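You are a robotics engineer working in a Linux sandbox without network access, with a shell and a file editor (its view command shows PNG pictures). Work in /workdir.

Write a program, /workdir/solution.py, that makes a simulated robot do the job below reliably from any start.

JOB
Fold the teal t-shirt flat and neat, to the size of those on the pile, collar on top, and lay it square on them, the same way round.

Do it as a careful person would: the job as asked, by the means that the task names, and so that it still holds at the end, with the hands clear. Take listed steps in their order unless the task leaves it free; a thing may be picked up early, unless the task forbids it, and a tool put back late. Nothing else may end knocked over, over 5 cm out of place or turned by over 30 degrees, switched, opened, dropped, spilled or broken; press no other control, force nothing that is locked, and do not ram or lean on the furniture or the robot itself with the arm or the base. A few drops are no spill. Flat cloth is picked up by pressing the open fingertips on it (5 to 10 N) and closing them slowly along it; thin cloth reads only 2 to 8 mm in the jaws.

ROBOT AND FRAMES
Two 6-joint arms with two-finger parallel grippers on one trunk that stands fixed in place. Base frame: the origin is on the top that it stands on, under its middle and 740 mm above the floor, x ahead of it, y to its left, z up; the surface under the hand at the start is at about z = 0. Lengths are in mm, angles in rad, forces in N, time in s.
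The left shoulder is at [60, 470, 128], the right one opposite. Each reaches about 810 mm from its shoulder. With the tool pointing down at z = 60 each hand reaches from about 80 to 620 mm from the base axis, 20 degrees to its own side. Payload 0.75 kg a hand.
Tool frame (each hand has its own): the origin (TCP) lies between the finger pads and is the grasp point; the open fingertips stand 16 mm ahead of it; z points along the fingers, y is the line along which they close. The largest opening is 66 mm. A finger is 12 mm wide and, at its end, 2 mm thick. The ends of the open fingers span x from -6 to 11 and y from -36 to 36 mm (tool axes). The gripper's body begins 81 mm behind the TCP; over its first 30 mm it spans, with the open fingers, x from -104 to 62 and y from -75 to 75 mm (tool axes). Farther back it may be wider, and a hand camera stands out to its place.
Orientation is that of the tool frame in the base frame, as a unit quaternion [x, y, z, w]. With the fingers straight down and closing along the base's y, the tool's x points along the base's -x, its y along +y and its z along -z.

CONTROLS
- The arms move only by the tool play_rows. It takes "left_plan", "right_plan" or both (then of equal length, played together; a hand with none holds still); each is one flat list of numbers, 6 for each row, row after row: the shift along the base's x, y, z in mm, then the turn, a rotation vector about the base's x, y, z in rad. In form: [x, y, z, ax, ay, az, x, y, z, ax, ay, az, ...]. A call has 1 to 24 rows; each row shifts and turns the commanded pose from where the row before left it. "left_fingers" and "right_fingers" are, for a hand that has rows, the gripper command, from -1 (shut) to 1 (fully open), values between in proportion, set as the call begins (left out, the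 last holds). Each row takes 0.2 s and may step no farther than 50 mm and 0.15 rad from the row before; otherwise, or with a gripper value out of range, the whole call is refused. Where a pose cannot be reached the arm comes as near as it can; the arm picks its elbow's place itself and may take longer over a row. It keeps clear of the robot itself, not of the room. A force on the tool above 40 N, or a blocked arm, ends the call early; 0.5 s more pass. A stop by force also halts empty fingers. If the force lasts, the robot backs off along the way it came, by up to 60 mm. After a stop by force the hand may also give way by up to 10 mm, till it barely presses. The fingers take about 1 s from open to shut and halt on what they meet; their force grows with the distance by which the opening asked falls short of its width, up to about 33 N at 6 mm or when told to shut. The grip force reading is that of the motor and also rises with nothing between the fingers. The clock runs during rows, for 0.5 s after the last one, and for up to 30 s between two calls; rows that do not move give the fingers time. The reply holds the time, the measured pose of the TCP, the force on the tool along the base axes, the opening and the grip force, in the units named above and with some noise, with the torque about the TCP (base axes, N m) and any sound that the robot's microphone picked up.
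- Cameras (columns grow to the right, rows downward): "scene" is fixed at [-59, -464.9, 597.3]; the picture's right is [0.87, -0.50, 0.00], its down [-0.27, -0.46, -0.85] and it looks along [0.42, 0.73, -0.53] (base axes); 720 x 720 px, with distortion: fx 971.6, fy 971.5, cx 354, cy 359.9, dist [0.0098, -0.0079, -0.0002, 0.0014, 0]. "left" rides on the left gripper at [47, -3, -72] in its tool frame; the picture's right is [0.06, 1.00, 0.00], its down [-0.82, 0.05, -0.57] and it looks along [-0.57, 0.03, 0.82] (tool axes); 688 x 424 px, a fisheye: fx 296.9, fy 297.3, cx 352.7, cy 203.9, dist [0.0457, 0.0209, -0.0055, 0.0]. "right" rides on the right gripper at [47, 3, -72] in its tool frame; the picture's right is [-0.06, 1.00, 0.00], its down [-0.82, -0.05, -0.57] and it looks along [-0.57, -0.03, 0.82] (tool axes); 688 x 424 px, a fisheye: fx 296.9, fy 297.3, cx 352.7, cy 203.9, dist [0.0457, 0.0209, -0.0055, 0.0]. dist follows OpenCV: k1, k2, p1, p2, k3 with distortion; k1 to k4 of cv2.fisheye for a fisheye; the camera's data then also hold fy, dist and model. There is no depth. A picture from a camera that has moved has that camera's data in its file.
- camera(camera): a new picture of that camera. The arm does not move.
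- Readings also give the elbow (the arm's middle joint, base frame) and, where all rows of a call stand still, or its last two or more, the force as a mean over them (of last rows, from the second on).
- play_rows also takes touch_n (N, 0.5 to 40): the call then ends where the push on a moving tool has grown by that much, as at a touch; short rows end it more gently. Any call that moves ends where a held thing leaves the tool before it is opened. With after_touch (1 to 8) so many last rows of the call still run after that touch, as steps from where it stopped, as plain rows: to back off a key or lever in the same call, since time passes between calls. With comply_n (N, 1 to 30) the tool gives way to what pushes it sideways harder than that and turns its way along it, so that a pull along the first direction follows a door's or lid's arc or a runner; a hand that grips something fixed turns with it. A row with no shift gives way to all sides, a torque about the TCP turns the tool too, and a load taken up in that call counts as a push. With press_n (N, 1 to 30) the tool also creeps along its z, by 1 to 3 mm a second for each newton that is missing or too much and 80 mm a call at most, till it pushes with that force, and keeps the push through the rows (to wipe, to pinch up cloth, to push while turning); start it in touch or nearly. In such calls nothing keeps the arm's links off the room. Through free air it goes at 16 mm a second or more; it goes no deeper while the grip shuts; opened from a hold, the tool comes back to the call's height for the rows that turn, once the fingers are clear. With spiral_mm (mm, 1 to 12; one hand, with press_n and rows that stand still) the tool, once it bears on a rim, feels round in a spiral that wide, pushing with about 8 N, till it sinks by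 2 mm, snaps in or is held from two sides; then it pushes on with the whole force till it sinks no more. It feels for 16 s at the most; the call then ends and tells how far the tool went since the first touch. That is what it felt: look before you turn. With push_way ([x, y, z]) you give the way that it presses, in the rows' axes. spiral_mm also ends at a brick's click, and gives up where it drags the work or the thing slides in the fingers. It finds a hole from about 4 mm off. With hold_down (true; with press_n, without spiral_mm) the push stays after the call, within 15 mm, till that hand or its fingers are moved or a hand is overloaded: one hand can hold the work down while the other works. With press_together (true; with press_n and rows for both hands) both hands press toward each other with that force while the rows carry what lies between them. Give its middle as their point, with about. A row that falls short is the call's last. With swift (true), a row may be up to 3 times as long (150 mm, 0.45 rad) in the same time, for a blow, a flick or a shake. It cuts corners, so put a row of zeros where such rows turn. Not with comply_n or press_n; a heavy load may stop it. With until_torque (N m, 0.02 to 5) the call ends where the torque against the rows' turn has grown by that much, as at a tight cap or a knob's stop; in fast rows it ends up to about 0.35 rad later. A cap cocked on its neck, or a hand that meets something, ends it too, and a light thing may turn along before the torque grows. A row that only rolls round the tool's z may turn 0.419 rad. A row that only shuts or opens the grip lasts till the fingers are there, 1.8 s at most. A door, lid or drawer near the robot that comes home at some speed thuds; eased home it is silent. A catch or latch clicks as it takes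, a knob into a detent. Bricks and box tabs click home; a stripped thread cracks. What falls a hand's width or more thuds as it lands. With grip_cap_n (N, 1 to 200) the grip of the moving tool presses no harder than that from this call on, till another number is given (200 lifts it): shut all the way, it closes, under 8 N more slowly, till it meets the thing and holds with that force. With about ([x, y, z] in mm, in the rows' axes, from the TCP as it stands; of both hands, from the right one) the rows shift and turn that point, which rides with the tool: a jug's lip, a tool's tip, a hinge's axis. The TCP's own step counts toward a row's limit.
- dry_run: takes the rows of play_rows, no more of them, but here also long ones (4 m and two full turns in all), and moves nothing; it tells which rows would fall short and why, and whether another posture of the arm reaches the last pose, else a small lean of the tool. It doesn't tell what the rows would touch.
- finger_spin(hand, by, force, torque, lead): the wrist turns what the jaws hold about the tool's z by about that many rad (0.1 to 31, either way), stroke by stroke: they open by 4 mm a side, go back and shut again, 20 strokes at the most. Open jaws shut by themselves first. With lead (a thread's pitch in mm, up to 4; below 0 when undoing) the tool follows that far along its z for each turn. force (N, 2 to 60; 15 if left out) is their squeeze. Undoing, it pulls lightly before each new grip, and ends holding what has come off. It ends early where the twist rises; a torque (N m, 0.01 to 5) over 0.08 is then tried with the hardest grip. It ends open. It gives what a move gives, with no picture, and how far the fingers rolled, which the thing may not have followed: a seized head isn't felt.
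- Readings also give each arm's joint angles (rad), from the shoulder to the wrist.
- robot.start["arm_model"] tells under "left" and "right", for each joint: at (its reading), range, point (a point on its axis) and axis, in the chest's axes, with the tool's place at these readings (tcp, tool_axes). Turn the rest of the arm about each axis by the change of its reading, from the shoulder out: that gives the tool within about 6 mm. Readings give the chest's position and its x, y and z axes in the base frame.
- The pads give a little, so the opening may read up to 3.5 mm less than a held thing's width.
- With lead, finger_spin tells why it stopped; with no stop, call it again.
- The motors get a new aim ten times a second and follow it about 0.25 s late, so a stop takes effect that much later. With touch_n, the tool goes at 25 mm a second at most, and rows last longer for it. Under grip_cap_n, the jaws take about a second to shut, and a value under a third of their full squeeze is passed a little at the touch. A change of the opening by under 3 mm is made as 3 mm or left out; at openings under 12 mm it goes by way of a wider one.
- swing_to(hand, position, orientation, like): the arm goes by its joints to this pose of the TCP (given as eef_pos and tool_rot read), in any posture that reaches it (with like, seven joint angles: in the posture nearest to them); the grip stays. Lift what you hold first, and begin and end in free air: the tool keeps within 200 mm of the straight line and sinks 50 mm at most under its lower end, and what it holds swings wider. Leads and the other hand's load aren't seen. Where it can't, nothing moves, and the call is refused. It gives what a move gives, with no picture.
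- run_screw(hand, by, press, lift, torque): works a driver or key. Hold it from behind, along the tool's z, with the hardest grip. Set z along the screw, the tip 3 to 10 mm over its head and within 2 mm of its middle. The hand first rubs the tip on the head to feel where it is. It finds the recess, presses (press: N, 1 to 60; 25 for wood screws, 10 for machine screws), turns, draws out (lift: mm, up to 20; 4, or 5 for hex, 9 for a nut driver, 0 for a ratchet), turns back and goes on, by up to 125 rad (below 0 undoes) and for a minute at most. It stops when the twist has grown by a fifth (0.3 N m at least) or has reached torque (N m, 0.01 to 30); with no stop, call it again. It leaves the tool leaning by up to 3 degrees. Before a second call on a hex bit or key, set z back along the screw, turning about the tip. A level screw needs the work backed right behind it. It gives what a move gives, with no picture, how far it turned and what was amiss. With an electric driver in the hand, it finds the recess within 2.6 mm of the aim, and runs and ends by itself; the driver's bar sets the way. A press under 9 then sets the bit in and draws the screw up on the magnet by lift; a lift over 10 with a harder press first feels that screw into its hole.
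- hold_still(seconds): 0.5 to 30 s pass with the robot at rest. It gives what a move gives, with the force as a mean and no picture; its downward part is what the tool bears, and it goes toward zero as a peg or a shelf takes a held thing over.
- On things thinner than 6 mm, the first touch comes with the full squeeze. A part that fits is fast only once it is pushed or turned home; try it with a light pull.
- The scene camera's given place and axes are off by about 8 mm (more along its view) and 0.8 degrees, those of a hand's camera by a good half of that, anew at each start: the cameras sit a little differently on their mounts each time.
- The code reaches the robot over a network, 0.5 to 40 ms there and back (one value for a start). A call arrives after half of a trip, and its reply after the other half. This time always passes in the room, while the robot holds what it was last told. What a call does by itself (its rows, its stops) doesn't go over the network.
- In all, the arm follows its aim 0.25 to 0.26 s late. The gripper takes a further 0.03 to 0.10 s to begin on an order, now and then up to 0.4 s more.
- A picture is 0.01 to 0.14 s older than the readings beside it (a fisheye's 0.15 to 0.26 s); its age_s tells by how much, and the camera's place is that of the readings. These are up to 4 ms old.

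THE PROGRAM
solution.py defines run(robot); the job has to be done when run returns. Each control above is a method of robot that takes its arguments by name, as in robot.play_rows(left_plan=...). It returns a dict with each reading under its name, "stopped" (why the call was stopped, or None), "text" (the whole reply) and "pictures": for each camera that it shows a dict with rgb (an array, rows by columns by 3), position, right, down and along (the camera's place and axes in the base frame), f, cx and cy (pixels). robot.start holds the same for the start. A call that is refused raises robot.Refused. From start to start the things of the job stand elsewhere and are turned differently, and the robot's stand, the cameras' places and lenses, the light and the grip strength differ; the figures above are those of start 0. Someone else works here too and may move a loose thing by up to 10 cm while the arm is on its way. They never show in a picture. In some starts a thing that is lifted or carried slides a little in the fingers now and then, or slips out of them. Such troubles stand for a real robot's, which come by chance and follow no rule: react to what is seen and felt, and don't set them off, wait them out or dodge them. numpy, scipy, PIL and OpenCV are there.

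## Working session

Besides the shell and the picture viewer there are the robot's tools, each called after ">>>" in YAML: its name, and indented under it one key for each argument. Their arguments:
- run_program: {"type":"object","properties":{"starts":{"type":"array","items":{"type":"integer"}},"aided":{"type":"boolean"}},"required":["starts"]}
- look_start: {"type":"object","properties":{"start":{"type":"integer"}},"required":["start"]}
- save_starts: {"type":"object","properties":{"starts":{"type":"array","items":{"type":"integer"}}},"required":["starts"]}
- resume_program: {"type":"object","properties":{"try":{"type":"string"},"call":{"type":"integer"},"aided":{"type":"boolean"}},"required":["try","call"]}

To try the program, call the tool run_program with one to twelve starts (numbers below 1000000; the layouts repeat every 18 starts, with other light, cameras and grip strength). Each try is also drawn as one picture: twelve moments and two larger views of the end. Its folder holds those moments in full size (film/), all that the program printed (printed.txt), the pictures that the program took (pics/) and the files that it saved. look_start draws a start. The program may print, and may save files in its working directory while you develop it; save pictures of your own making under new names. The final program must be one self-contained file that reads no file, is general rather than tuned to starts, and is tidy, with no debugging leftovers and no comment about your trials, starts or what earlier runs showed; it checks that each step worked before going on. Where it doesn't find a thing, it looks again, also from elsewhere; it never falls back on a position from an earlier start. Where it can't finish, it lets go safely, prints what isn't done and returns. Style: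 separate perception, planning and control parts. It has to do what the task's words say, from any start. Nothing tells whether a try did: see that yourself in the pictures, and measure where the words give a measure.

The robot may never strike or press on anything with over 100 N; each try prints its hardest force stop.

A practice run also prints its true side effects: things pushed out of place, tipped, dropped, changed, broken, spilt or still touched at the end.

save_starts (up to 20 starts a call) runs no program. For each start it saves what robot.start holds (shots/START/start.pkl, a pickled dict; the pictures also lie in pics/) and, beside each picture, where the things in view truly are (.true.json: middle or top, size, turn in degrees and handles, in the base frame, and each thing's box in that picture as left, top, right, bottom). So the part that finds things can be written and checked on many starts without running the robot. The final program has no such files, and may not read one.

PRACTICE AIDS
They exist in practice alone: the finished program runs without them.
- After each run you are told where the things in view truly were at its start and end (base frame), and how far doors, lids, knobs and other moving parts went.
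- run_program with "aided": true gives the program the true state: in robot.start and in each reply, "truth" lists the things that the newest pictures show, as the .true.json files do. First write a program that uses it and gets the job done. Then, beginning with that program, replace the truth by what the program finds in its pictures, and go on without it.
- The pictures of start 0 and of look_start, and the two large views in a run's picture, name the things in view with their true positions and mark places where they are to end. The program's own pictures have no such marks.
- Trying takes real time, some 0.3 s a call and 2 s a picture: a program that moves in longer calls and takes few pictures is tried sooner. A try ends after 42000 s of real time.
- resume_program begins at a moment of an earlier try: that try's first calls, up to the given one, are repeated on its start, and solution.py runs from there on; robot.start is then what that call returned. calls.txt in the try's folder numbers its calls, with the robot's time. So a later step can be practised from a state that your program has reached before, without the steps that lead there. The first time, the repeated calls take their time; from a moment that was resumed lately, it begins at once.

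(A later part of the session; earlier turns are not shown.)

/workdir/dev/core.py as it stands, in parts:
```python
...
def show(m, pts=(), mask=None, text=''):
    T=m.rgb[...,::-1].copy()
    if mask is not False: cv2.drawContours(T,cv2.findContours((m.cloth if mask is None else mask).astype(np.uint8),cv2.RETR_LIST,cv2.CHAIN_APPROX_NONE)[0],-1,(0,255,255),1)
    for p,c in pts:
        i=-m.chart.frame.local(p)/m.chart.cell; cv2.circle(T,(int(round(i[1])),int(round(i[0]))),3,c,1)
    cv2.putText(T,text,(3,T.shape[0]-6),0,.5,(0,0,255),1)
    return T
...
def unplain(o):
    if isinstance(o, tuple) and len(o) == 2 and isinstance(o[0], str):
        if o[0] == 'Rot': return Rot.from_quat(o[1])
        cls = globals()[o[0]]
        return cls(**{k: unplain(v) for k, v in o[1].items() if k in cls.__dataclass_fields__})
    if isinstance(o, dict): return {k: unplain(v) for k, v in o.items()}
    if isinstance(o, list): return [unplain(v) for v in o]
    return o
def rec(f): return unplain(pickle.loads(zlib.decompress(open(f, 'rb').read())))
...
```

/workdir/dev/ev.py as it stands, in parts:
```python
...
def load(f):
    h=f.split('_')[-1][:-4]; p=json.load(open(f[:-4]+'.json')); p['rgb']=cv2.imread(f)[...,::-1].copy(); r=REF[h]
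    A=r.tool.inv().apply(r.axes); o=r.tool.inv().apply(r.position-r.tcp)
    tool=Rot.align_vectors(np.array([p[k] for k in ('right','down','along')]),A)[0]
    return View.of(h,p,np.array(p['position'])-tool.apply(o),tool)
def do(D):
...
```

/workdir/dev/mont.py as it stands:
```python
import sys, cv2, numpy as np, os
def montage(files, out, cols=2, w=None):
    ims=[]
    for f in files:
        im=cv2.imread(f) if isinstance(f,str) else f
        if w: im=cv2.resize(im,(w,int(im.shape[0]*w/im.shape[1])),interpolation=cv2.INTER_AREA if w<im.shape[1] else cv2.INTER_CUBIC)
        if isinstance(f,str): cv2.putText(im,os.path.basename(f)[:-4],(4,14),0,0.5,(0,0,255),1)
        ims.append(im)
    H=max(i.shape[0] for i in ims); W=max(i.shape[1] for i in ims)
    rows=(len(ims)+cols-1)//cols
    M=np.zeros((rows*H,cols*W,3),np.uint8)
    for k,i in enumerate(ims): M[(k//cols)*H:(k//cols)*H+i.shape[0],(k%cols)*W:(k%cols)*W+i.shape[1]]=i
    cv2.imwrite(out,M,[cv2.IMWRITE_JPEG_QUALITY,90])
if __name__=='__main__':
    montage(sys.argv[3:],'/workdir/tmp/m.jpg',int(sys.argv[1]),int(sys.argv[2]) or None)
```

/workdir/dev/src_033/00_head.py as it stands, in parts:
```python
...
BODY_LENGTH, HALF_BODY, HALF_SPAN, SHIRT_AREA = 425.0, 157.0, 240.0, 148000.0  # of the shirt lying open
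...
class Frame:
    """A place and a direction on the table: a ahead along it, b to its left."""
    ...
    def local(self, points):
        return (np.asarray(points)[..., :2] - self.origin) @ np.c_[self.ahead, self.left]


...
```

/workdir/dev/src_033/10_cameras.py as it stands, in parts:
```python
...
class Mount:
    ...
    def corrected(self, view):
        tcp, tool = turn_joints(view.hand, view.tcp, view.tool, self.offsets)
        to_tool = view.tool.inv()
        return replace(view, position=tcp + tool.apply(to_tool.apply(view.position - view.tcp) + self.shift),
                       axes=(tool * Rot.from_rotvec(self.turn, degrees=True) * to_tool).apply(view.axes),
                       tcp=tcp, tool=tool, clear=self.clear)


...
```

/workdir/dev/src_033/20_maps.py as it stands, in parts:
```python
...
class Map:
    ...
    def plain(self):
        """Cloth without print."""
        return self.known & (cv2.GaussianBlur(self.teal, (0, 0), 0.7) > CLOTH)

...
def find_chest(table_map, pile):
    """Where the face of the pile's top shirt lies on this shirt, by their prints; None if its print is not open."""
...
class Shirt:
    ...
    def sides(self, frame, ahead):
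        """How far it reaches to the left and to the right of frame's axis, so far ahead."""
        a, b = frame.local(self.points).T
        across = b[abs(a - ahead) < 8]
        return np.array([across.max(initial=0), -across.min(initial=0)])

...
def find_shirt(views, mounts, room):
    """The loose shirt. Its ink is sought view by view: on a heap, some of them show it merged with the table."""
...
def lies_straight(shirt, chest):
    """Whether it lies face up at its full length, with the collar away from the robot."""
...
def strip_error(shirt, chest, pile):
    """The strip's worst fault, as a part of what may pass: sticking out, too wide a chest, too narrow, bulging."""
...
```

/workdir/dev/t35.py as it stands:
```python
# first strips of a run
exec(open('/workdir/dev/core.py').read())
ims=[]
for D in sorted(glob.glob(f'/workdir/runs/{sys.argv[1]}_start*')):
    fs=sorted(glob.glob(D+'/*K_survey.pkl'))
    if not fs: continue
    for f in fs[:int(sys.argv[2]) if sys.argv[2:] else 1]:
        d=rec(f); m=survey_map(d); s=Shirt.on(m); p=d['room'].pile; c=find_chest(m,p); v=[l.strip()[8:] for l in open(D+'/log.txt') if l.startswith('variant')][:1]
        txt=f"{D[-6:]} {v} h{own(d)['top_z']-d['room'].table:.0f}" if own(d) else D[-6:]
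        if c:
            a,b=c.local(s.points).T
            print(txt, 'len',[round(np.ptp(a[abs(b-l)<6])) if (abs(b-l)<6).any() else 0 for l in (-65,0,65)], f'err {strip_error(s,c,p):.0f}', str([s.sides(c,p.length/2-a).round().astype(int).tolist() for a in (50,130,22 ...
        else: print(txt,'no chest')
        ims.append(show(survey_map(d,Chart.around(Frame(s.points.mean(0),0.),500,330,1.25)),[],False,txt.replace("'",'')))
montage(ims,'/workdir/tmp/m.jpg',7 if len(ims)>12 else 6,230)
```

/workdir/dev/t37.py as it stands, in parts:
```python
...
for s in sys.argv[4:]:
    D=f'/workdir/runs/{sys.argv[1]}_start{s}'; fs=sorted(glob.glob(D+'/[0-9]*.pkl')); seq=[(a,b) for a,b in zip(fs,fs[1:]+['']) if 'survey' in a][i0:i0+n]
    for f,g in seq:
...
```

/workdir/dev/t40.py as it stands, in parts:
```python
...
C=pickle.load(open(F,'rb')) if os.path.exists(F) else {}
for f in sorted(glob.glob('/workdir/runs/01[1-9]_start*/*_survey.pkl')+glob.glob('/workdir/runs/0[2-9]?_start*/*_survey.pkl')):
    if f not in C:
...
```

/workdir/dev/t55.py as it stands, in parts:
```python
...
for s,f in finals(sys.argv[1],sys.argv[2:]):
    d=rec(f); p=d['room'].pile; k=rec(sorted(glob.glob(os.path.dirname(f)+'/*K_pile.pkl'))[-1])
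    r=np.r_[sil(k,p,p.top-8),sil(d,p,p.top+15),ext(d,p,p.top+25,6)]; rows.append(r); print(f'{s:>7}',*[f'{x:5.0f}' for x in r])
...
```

View /workdir/tmp/m.jpg

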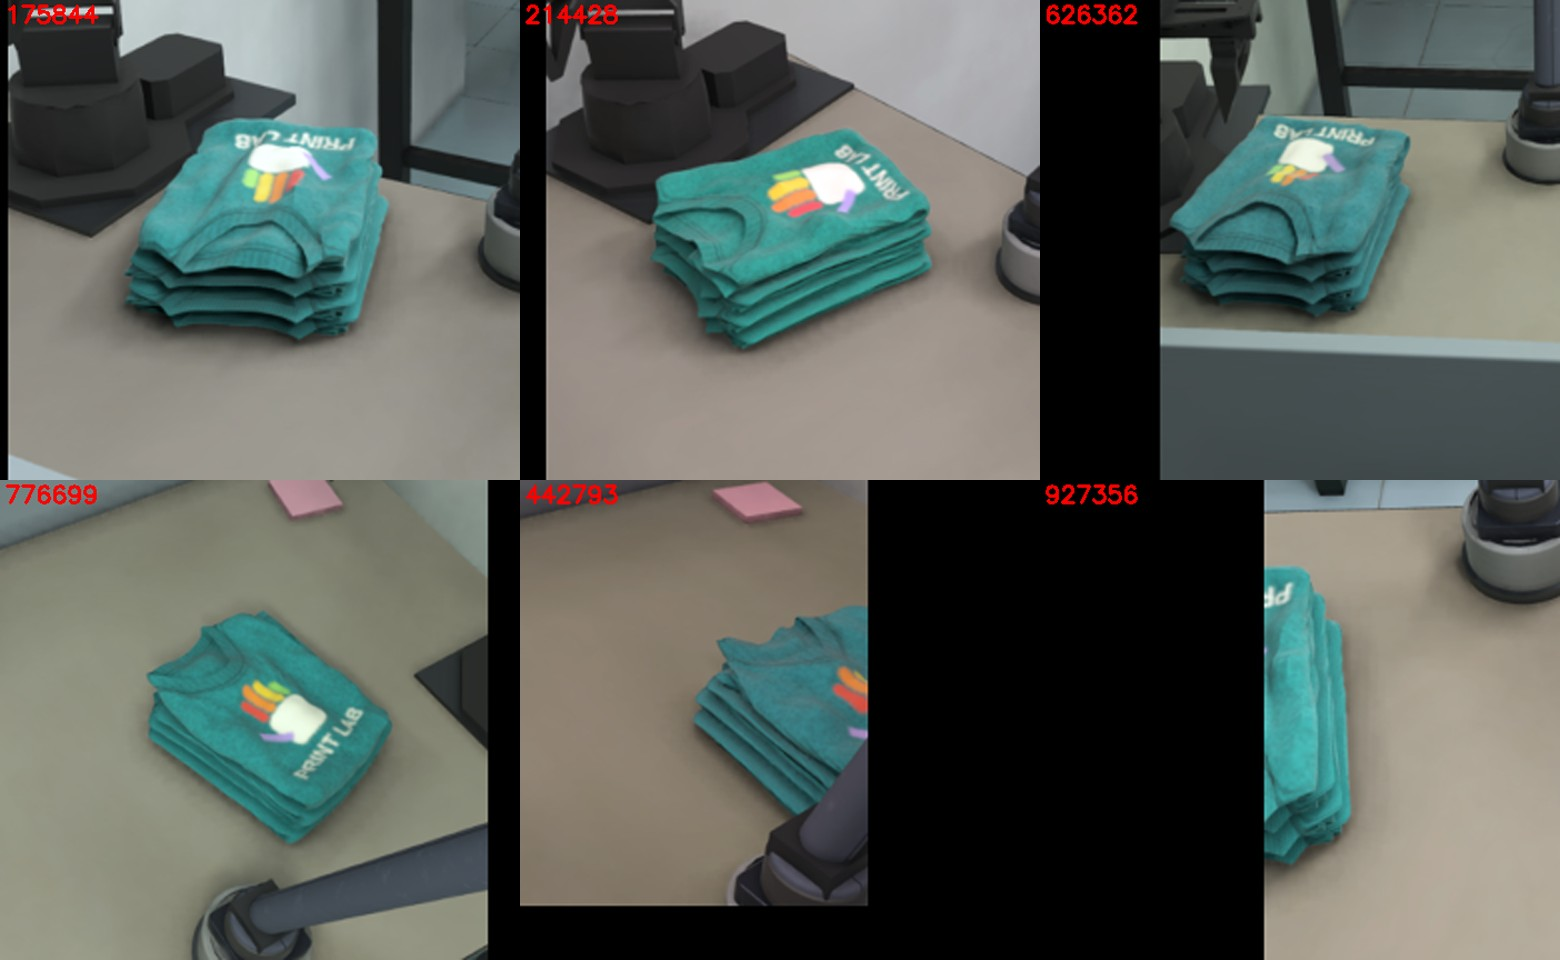

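```bash
cd /workdir/dev; head -c 1500 ../runs/033_start552124/log.txt; echo; tail -c 1200 ../runs/033_start552124/log.txt; cat core.py; cat ev.py
```

```text
import glob, pickle, time, sys, os
for _f in sorted(glob.glob('/workdir/dev/src/[0-4]*.py')): exec(compile(open(_f).read(), _f, 'exec'))
sys.path.insert(0,'/workdir/dev')
from mont import montage
np.set_printoptions(suppress=True,precision=1,linewidth=170)
def show(m, pts=(), mask=None, text=''):
    T=m.rgb[...,::-1].copy()
    if mask is not False: cv2.drawContours(T,cv2.findContours((m.cloth if mask is None else mask).astype(np.uint8),cv2.RETR_LIST,cv2.CHAIN_APPROX_NONE)[0],-1,(0,255,255),1)
    for p,c in pts:
        i=-m.chart.frame.local(p)/m.chart.cell; cv2.circle(T,(int(round(i[1])),int(round(i[0]))),3,c,1)
    cv2.putText(T,text,(3,T.shape[0]-6),0,.5,(0,0,255),1)
    return T
import zlib
def unplain(o):
    if isinstance(o, tuple) and len(o) == 2 and isinstance(o[0], str):
        if o[0] == 'Rot': return Rot.from_quat(o[1])
        cls = globals()[o[0]]
        return cls(**{k: unplain(v) for k, v in o[1].items() if k in cls.__dataclass_fields__})
    if isinstance(o, dict): return {k: unplain(v) for k, v in o.items()}
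    if isinstance(o, list): return [unplain(v) for v in o]
    return o
def rec(f): return unplain(pickle.loads(zlib.decompress(open(f, 'rb').read())))
def own(d):
    for t in d['truth'] or []:
        if 'own_corners' in t: return t
def survey_map(d, chart=None, hide=True):
    return draw_map(d['data'][0], d['mounts'], chart or TABLE_CHART, d['room'].table + 5, d['room'] if hide else None)
import json
def layout(n):
    th={}
    for c in ['scene','left','right']:
        for t in json.load(open(f'/workdir/shots/{n}/pics/000_{c}.true.json'))['things']: th[(t['name'],tuple(t['centre']))]=t
    p=max([t for t in th.values() if 'folded' in t['name']],key=lambda t:t['top_z']); c=np.array(p['corners'])[:,:2]; cs=c[np.argsort(c[:,0])]; d=cs[2]+cs[3]-cs[0]-cs[1]
    f=Frame(c.mean(0),heading(d)); f=Frame(f.point(7),f.angle)
    return Room(p['top_z']-60,Frame(np.array([580.,0]),0.),Pile(f,213,176,p['top_z']-3))
def plain(o):
    if isinstance(o, Rot): return ('Rot', o.as_quat())
    if hasattr(o, '__dataclass_fields__'): return (type(o).__name__, {k: plain(getattr(o, k)) for k in o.__dataclass_fields__})
    if isinstance(o, dict): return {k: plain(v) for k, v in o.items()}
    if isinstance(o, (list, tuple)): return [plain(v) for v in o]
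    return o

def aimed(fs): return [(g.centre,c) for x in fs if 'aim' in x for g,c in zip(rec(x)['data'][1].values(),((0,0,255),(255,0,0)))]
# rebuilds *_K_survey.pkl and *_Z_pile.pkl of clean runs from their pictures
exec(open('/workdir/dev/core.py').read())
from multiprocessing import Pool
REF={v.hand:v for v in rec('/workdir/runs/019_start868606/001__first.pkl')['data'][0]}
def load(f):
    h=f.split('_')[-1][:-4]; p=json.load(open(f[:-4]+'.json')); p['rgb']=cv2.imread(f)[...,::-1].copy(); r=REF[h]
    A=r.tool.inv().apply(r.axes); o=r.tool.inv().apply(r.position-r.tcp)
    tool=Rot.align_vectors(np.array([p[k] for k in ('right','down','along')]),A)[0]
    return View.of(h,p,np.array(p['position'])-tool.apply(o),tool)
def do(D):
    fs=[f for f in sorted(glob.glob(D+'/pics/*.png')) if '/000_' not in f and 'scene' not in f]
    V=[load(f) for f in fs]; seq=''.join(v.hand[0] for v in V)
    i=seq.index('lrlrlrlrrrr'); first=V[i:i+8]
    mounts,places=adjust_mounts(first,{h:find_mount([v for v in first if v.hand==h]) for h in HANDS})
    V=[mounts[v.hand].corrected(v) for v in V]; room=Room()
    room.wall=find_wall(draw_map(V[i:i+8],mounts,TABLE_CHART,0)) or room.wall
    r=find_pile(V[i:i+8],mounts,places); room.pile=find_folded(draw_map(V[i+8:i+11],mounts,Chart.around(r.frame,460,460,1.),r.top),r.top); room.table=r.top-55
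    def save(n,name,views): open(f'{D}/{n:03d}_{name}.pkl','wb').write(zlib.compress(pickle.dumps(plain(dict(data=[views],room=room,mounts=mounts,truth=None))),1))
    import re
    for m in list(re.finditer('rrrlll',seq))[1:]:
        k=m.start(); p=room.pile; fr=find_chest(draw_map(V[k:k+3],mounts,Chart.around(p.frame,460,460,1.),p.top),p)
        if fr: room.pile=replace(p,frame=fr)
        save(k,'K_pile',V[k:k+3]); save(k+3,'K_survey',V[k+3:k+6])
    if seq.endswith('rrr'): save(len(V),'Z_pile',V[-3:])
    open(D+'/log.txt','a').close()
    return D[-6:],len(seq)
if __name__=='__main__':
    print(Pool(4).map(do,sorted(glob.glob(f'/workdir/runs/{sys.argv[1]}_start*'))))
```

```bash
cd /workdir/dev; cat > truth033.txt <<'E'
175844 106 -208 189 -149 204 -202 139 -153 158 -214 204 -156 116 -207 119 -205
756458 123 -186 226 -139 223 -222 154 -134 173 -211 238 -172 131 -186 134 -185
552124 124 -216 199 -147 241 -243 136 -150 182 -245 223 -162 139 -215 142 -214
442793 92 -193 191 -185 167 -245 142 -159 133 -242 201 -194 97 -191 103 -193
927356 175 -224 278 -183 263 -224 225 -180 227 -297 285 -207 182 -223 186 -223
776699 188 -162 273 -124 286 -194 201 -105 236 -166 292 -111 190 -159 192 -158
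833713 194 -241 294 -173 262 -265 221 -189 223 -253 304 -220 197 -240 202 -238
102799 141 -175 239 -145 251 -244 175 -128 191 -213 246 -153 155 -180 158 -179
341950 171 -220 265 -145 263 -217 191 -168 238 -267 277 -191 180 -222 182 -222
214428 118 -207 233 -224 197 -268 160 -160 159 -233 221 -242 128 -211 131 -211
816981 84 -219 194 -240 132 -301 144 -188 109 -271 194 -249 92 -225 95 -226
626362 132 -256 219 -273 229 -303 181 -220 168 -297 241 -287 145 -261 154 -261
E
cat > t61.py <<'E'
# truth (typed in) in the pile's frame
exec(open('/workdir/dev/core.py').read())
run=sys.argv[1]; R=[]
for l in open(f'truth{run}.txt'):
    s,*v=l.split(); v=np.array(v,float).reshape(-1,2)
    p=rec(glob.glob(f'/workdir/runs/{run}_start{s}/*Z_pile.pkl')[0])['room'].pile
    f=Frame(v[6],p.frame.angle); L=f.local(v)
    r=np.r_[p.frame.angle,L[0],L[5],L[5][1]-L[0][1],L[1],L[2],L[3],L[4],-L[7]]; R.append(r)
    print(f'{s:>7}',*[f'{x:5.0f}' for x in r])
print('   mean',*[f'{x:5.0f}' for x in np.mean(R,0)]); print('     sd',*[f'{x:5.0f}' for x in np.std(R,0)])
print('       ',*[f'{x:>5}' for x in 'ang midA midB nA nB n-mid hLa hLb hRa hRb s1a s1b s2a s2b pmA pmB'.split()])
E
python3 t61.py 033; python3 t35.py 033
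```

```text
 175844    21   -10     3   100    16    13    89    28    84   -27    41    42    37   -22    -4    -1
 756458     8    -8     1   108    -1    -2   101    33    86   -48    30    48    38   -31    -3    -1
 552124    24   -14     5    98    14     9    82    38    82   -67    24    61    27   -45    -3     0
 442793    -9    -5    -3   103    13    16    92    21    78   -42    39    39    44   -45    -6     1
 927356    10    -7     0   104    -2    -2   101    23    80   -15    50    35    31   -81    -4     1
 776699    18    -3    -2   112    14    16    90     8    80   -63    27    48    42   -21    -2    -0
 833713    12    -3    -0   109    -3    -2   109    45    58   -38    34    45    23   -18    -5    -1
 102799     5   -14     6    93    19    13    87    28    90   -72    24    50    33   -36    -3    -1
 341950    16    -8     4   102     3    -1   103    51    81   -18    25    49    43   -59    -2     1
 214428   -20   -11     0    98     3     2   103    24    84   -30    13    59    37   -10    -3    -1
 816981   -21   -10     3   104    14    11   101    23    65   -57    35    53    32   -37    -3    -0
 626362    -9   -14     3    99   -11   -14    75    -0    90   -28    29    46    28   -32    -9    -1
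   mean     5    -9     2   103     7     5    94    27    80   -42    31    48    35   -36    -4    -0
     sd    15     4     3     5     9     9    10    14     9    18     9     7     6    19     2     1
          ang  midA  midB    nA    nB n-mid   hLa   hLb   hRa   hRb   s1a   s1b   s2a   s2b   pmA   pmB
102799 len [429, 422, 434] err 1 [[79,81],[84,88],[87,88],[87,85],[86,84]]
175844 len [422, 424, 433] err 1 [[71,89],[79,95],[83,83],[84,82],[82,83]]
214428 len [434, 429, 434] err 0 [[75,85],[79,94],[83,77],[80,79],[75,83]]
341950 len [430, 425, 432] err 1 [[70,87],[76,101],[81,84],[81,80],[80,79]]
442793 len [421, 430, 378] err 1 [[63,85],[76,93],[85,79],[84,77],[81,82]]
552124 len [431, 424, 432] err 1 [[79,79],[86,79],[93,77],[89,75],[90,74]]
626362 len [430, 426, 436] err 1 [[89,74],[93,77],[97,78],[90,77],[82,79]]
756458 len [431, 419, 430] err 0 [[79,74],[84,81],[84,75],[82,78],[82,80]]
776699 len [418, 421, 397] err 0 [[69,84],[78,90],[87,74],[84,77],[81,77]]
816981 len [423, 427, 406] err 0 [[67,81],[77,83],[80,79],[78,80],[75,82]]
833713 len [149, 429, 441] err 2 [[87,66],[98,62],[110,58],[109,54],[107,53]]
927356 len [433, 426, 434] err 1 [[65,87],[70,111],[73,85],[71,85],[73,87]]
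```

View /workdir/tmp/m.jpg

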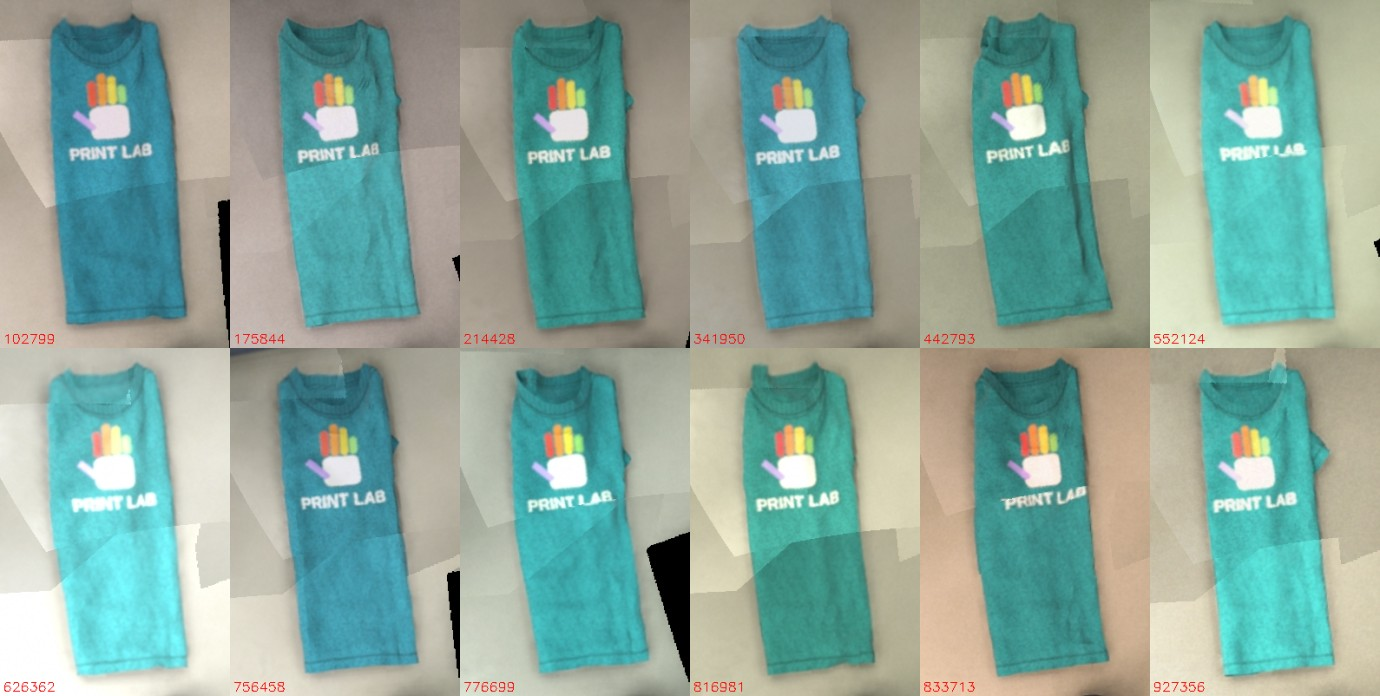

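```bash
cd /workdir/dev; cat > t62.py <<'E'
# all surveys of clean runs
exec(open('/workdir/dev/ev.py').read().split("def do(D)")[0])
import re
def surveys(D):
    fs=[f for f in sorted(glob.glob(D+'/pics/*.png')) if '/000_' not in f and 'scene' not in f]
    d=rec(sorted(glob.glob(D+'/*K_pile.pkl'))[0]); mounts,room=d['mounts'],d['room']
    V=[load(f) for f in fs]; V=[mounts[v.hand].corrected(v) for v in V]; seq=''.join(v.hand[0] for v in V)
    out=[]; k=11
    while k<len(V)-2:
        if seq[k:k+3]=='lll' and all(v.position[2]>350 for v in V[k:k+3]): out.append(find_shirt(V[k:k+3],mounts,room)); k+=3
        else: k+=1
    return room,out
if __name__=='__main__':
    ims=[]
    for s in sys.argv[2:]:
        room,S=surveys(f'/workdir/runs/{sys.argv[1]}_start{s}')
        for i,sh in enumerate(S):
            c=find_chest(sh.map,room.pile); t=f'{s} {i}'
            if c:
                t+=f' e{strip_error(sh,c,room.pile):.2f} st{int(lies_straight(sh,c))}'
                print(t,f'{c.angle:.0f}',np.array([sh.sides(c,a) for a in room.pile.length/2-np.arange(50,405,48)]).round().astype(int).tolist())
            ims.append(show(sh.map,[],False,t)[30:,60:400].copy()); cv2.putText(ims[-1],t,(3,15),0,.5,(0,0,255),1)
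    montage(ims,'/workdir/tmp/m.jpg',4,380)
E
python3 t62.py 033 833713
```

```text
833713 2 e11.68 st1 -15 [[187, 177], [206, 199], [190, 217], [164, 162], [165, 161], [165, 160], [165, 156], [160, 154]]
833713 3 e1.55 st1 7 [[92, 71], [95, 71], [100, 69], [101, 67], [101, 65], [100, 62], [98, 62], [96, 60]]
833713 4 e1.98 st1 7 [[51, 71], [57, 108], [62, 132], [63, 82], [66, 62], [67, 59], [68, 57], [67, 57]]
833713 5 e1.40 st1 8 [[83, 65], [90, 64], [98, 61], [105, 58], [110, 57], [108, 55], [108, 52], [107, 51]]
833713 6 e1.58 st1 8 [[87, 66], [94, 64], [100, 61], [107, 58], [111, 56], [111, 54], [109, 53], [107, 53]]
```

View /workdir/tmp/m.jpg

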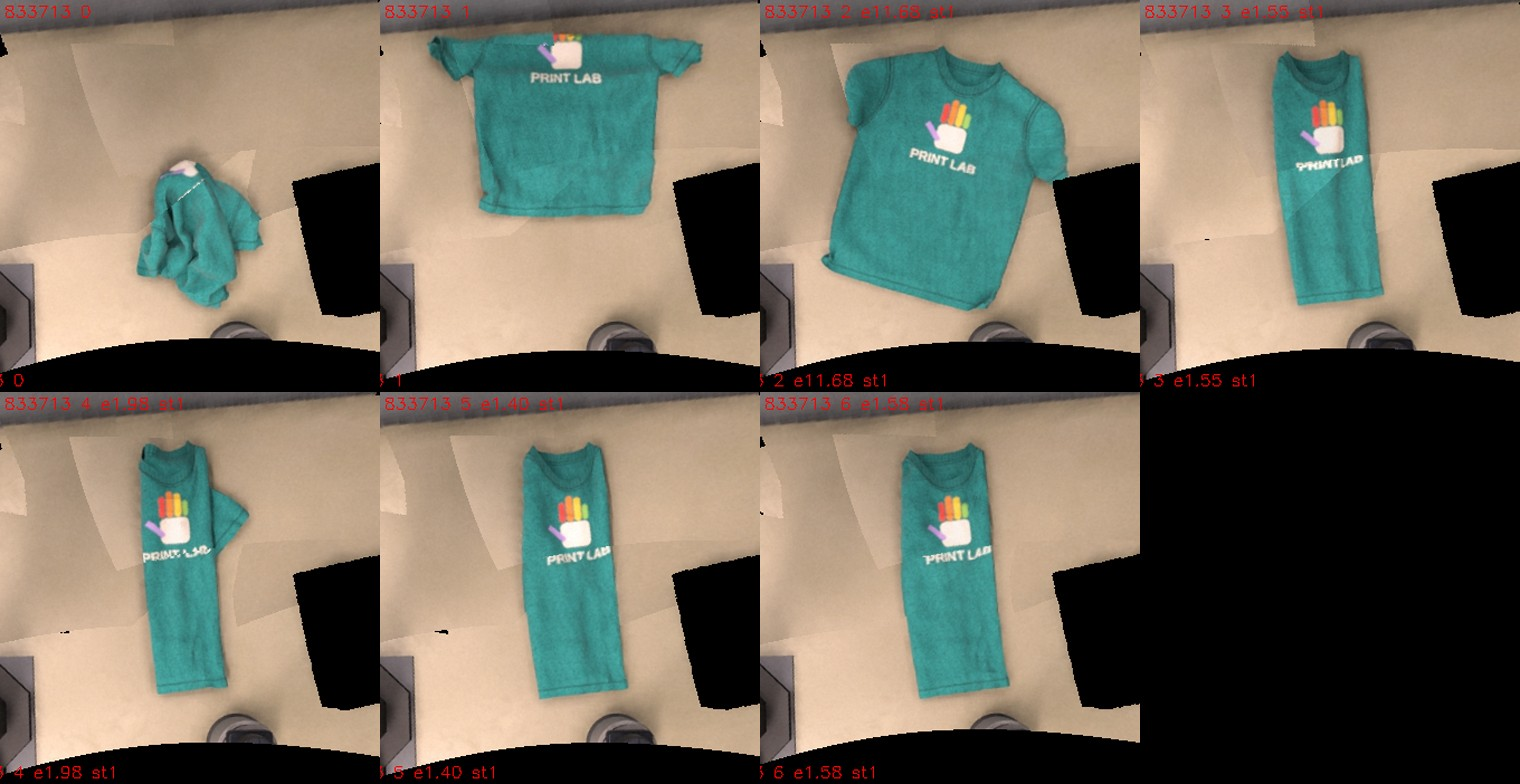

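```bash
cd /workdir/dev; ls -d ../runs/03*| tr '\n' ' '; ls ../runs/032_start852003; cat > t63.py <<'E'
exec(open('/workdir/dev/t62.py').read().split("if __name__")[0])
def allsurv(D):
    fs=sorted(glob.glob(D+'/*_survey.pkl'))
    if len(fs)>2:
        out=[]
        for f in fs:
            d=rec(f); out.append(find_shirt(d['data'][0],d['mounts'],d['room']))
        room=d['room']
    else: room,out=surveys(D)
    R=[]
    for i,sh in enumerate(out):
        c=find_chest(sh.map,room.pile)
        if c and lies_straight(sh,c) and sh.area<.75*SHIRT_AREA: R.append((D.split('/')[-1],i,sh,c,room.pile))
    return R
def safe(D):
    try: return pickle.dumps(plain(allsurv(D)))
    except Exception as e: print(D,repr(e)); return pickle.dumps([])
if __name__=='__main__':
    Ds=sorted(sum([glob.glob(f'/workdir/runs/{r}_start*') for r in sys.argv[1:]],[]))
    R=sum([pickle.loads(x) for x in Pool(4).map(safe,Ds)],[])
    pickle.dump(R,open('/workdir/tmp/strips.pkl','wb')); print(len(R))
E
time python3 t63.py 030 031 032 033
```

```text
../runs/030_start206540 ../runs/030_start303342 ../runs/030_start320771 ../runs/030_start34578 ../runs/030_start365727 ../runs/030_start405049 ../runs/030_start423797 ../runs/030_start43685 ../runs/030_start439034 ../runs/030_start713133 ../runs/030_start75556 ../runs/030_start867170 ../runs/031_start43685 ../runs/032_start158587 ../runs/032_start209526 ../runs/032_start21027 ../runs/032_start294535 ../runs/032_start424332 ../runs/032_start471219 ../runs/032_start485446 ../runs/032_start531520 ../runs/032_start582647 ../runs/032_start749713 ../runs/032_start852003 ../runs/032_start900408 ../runs/033_start102799 ../runs/033_start175844 ../runs/033_start214428 ../runs/033_start341950 ../runs/033_start442793 ../runs/033_start552124 ../runs/033_start626362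 ../runs/033_start756458 ../runs/033_start776699 ../runs/033_start816981 ../runs/033_start833713 ../runs/033_start927356 001__first.pkl
002__pile.pkl
003_A_survey.pkl
004_A_aim.pkl
005_B_survey.pkl
006_B_aim.pkl
007_J_survey.pkl
008_J_aim.pkl
009_C_scene236.3.jpg
009_C_survey.pkl
010_K_pile.pkl
011_K_survey.pkl
012_K_aim.pkl
012_K_scene283.6.jpg
012_Z_scene293.4.jpg
013_Y_scene346.1.jpg
013_Z_pile.pkl
014_Y_pile.pkl
014_Y_scene355.5.jpg
calls.txt
film
film.png
log.txt
moves.pkl
pics
printed.txt
solution.py
/workdir/runs/031_start43685 IndexError('list index out of range')
60
real	0m48.040s
user	1m24.152s
sys	0m9.830s
```

```bash
cd /workdir/dev; cat > t64.py <<'E'
exec(open('/workdir/dev/core.py').read())
R=unplain(pickle.load(open('/workdir/tmp/strips.pkl','rb')))
ims=[]
for n,i,sh,c,p in R:
    st=p.length/2-np.arange(50,405,16); S=np.array([sh.sides(c,a) for a in st])
    W=S.sum(1); O=(S[:,0]-S[:,1])/2; k=[0,4,8,11,16,22]
    e=strip_error(sh,c,p)
    print(f'{n[:3]} {n[9:]:>6} {i} e{e:.2f}','W',W[k].round().astype(int),'O',O[k].round().astype(int),'max',S.max(0).round(), f'pw {p.width:.0f}', '*' if e>1 else '')
E
python3 t64.py
```

```text
030 206540 3 e1.06 W [131 163 152 153 148 143] O [-6 -5  7  8  8  3] max [85. 96.] pw 178 *
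030 303342 3 e0.88 W [138 161 151 150 146 145] O [-1 -5  6  7  9  8] max [83. 92.] pw 178 
030 320771 3 e0.59 W [153 166 164 164 161 157] O [-4 -5  0  2  2 -2] max [85. 92.] pw 178 
030  34578 3 e0.78 W [142 159 151 156 160 161] O [ 6  3 10 12 14 15] max [96. 80.] pw 176 
030 365727 3 e0.72 W [153 171 160 162 158 159] O [-13 -16  -5  -1   1   4] max [ 84. 104.] pw 178 
030 405049 3 e1.00 W [137 167 160 150 143 145] O [-10 -21  -9  -1  -1  -1] max [ 74. 115.] pw 178 
030 405049 4 e0.66 W [141 155 152 151 151 157] O [-7 -8  3  6  7  9] max [87. 97.] pw 178 
030 423797 3 e0.75 W [144 157 157 159 158 151] O [2 0 5 7 7 4] max [86. 84.] pw 176 
030  43685 3 e0.95 W [143 156 153 156 151 148] O [ 8  5 12 14 13 13] max [92. 73.] pw 177 
030 439034 3 e0.57 W [139 169 148 151 150 148] O [ -4 -15   0   3   3   2] max [ 79. 101.] pw 178 
030 713133 3 e0.88 W [149 159 159 161 156 147] O [2 3 6 7 6 3] max [89. 82.] pw 178 
030  75556 3 e0.56 W [146 169 155 157 153 152] O [-4 -8  1  2  3  0] max [81. 96.] pw 178 
030 867170 3 e0.40 W [143 158 156 155 156 156] O [-5 -8 -3  0  4  5] max [83. 95.] pw 179 
032 158587 7 e1.32 W [129 139 145 148 156 170] O [ 2  7 16 18 22 29] max [114.  62.] pw 178 *
032 158587 8 e1.31 W [133 139 146 149 158 168] O [ 0  5 14 17 22 31] max [115.  66.] pw 178 *
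032 209526 3 e0.40 W [154 170 162 163 163 164] O [ -5 -10  -3   0   0  -1] max [82. 95.] pw 177 
032 209526 4 e0.47 W [158 170 165 165 165 166] O [-9 -9 -1  1  2  3] max [86. 94.] pw 177 
032  21027 3 e0.50 W [155 170 162 165 162 160] O [ -9 -10  -3   1   1   2] max [84. 98.] pw 179 
032  21027 4 e0.74 W [160 169 166 167 165 161] O [-11 -11  -3   0   0   1] max [84. 99.] pw 179 
032 294535 3 e0.79 W [125 156 144 147 146 150] O [ 5 -1  8  7  2 -7] max [81. 82.] pw 177 
032 294535 4 e0.71 W [132 162 147 150 150 152] O [ 5 -2  9  8  3 -6] max [84. 83.] pw 177 
032 424332 3 e0.48 W [146 167 150 153 153 161] O [ 4 -6  3  3  3  0] max [81. 90.] pw 178 
032 471219 3 e0.54 W [156 163 159 160 155 152] O [4 3 7 8 6 5] max [88. 78.] pw 179 
032 471219 4 e0.54 W [157 164 162 163 159 153] O [3 2 7 9 8 6] max [90. 80.] pw 179 
032 485446 3 e0.58 W [154 167 151 153 148 147] O [-5 -8  0  1  4  5] max [78. 95.] pw 178 
032 531520 3 e0.51 W [156 160 163 167 166 163] O [ 5  6  9 10 10 10] max [95. 75.] pw 179 
032 531520 4 e0.58 W [156 163 166 170 167 166] O [1 4 7 8 8 7] max [94. 77.] pw 179 
032 582647 3 e0.50 W [137 171 149 151 151 150] O [  1 -12   2   3   1  -2] max [78. 98.] pw 177 
032 582647 4 e0.55 W [144 172 149 150 151 153] O [  0 -13   0   2   0  -4] max [77. 99.] pw 177 
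032 749713 3 e0.60 W [140 159 143 144 149 151] O [ -7 -11  -2   0   1   0] max [77. 99.] pw 178 
032 852003 3 e0.77 W [150 172 156 156 152 144] O [ -3 -12  -3  -4 -11 -16] max [75. 98.] pw 178 
032 852003 4 e0.66 W [152 173 159 159 151 146] O [ -5 -12  -4  -5  -7 -12] max [ 76. 100.] pw 178 
032 900408 3 e0.79 W [145 157 157 158 158 163] O [-8 -3  4  9 13 16] max [97. 88.] pw 178 
032 900408 4 e0.43 W [148 159 160 162 160 163] O [-7 -1  3  6  8  8] max [90. 86.] pw 178 
033 102799 3 e0.65 W [155 167 170 172 169 169] O [-2 -3 -2  0  3  3] max [88. 88.] pw 177 
033 102799 4 e0.62 W [159 169 174 174 172 170] O [-1 -2 -1 -1  1  1] max [88. 89.] pw 177 
033 175844 3 e0.39 W [158 171 167 165 163 161] O [-7 -8 -2  0  2  0] max [84. 95.] pw 179 
033 175844 4 e0.67 W [161 169 167 167 166 164] O [-9 -7 -2  0  1  0] max [84. 95.] pw 179 
033 214428 3 e0.36 W [156 171 159 156 154 158] O [-3 -9  0  2  0 -5] max [80. 94.] pw 179 
033 214428 4 e0.37 W [160 173 162 159 158 158] O [-5 -8  1  2  0 -5] max [83. 95.] pw 179 
033 341950 3 e0.51 W [156 173 159 161 157 156] O [ -7 -12  -4  -3  -5  -6] max [78. 99.] pw 178 
033 341950 4 e0.58 W [157 176 163 164 161 159] O [ -8 -13  -4  -1   0   0] max [ 82. 101.] pw 178 
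033 442793 3 e0.67 W [145 168 162 163 162 161] O [-10  -8   0   3   3   0] max [85. 92.] pw 178 
033 442793 4 e0.50 W [147 166 162 163 162 163] O [-11  -9   1   3   4  -1] max [85. 93.] pw 178 
033 552124 3 e0.73 W [153 161 167 169 166 162] O [-1  1  5  5  8 10] max [92. 79.] pw 178 
033 552124 4 e0.56 W [158 166 171 169 164 164] O [0 3 5 8 8 8] max [93. 81.] pw 178 
033 626362 3 e0.89 W [159 166 171 171 167 158] O [6 7 8 9 7 5] max [95. 78.] pw 180 
033 626362 4 e1.00 W [163 169 175 174 166 161] O [7 8 8 9 5 0] max [97. 80.] pw 180 
033 756458 3 e0.33 W [151 164 157 158 161 157] O [ 4  0  4  4  1 -1] max [84. 82.] pw 177 
033 756458 4 e0.34 W [153 167 157 159 160 161] O [3 0 6 5 2 1] max [85. 84.] pw 177 
033 776699 3 e0.82 W [149 160 161 163 159 153] O [-4 -2  1  3  2  0] max [85. 92.] pw 177 
033 776699 4 e0.41 W [153 160 161 162 161 158] O [-8 -3  2  6  3  1] max [87. 91.] pw 177 
033 816981 3 e0.37 W [149 156 154 156 156 153] O [-7 -4 -1  0 -2 -3] max [78. 83.] pw 177 
033 816981 4 e0.47 W [148 158 159 158 159 154] O [-7 -3 -1  1 -2 -3] max [80. 83.] pw 177 
033 833713 3 e1.55 W [163 167 167 168 160 156] O [11 13 17 18 18 18] max [102.  71.] pw 179 *
033 833713 4 e1.98 W [122 181 165 129 125 125] O [-10 -32 -20   2   4   6] max [ 68. 133.] pw 179 *
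033 833713 5 e1.40 W [148 156 160 166 162 157] O [ 9 14 22 25 27 28] max [111.  65.] pw 179 *
033 833713 6 e1.58 W [154 159 161 168 164 161] O [10 16 22 26 27 26] max [112.  66.] pw 179 *
033 927356 3 e0.54 W [147 161 155 157 157 158] O [ -8 -11  -4  -2  -1   0] max [ 79. 100.] pw 179 
033 927356 4 e0.85 W [152 176 156 158 157 159] O [-11 -19  -7  -6  -7  -7] max [ 73. 111.] pw 179 
```

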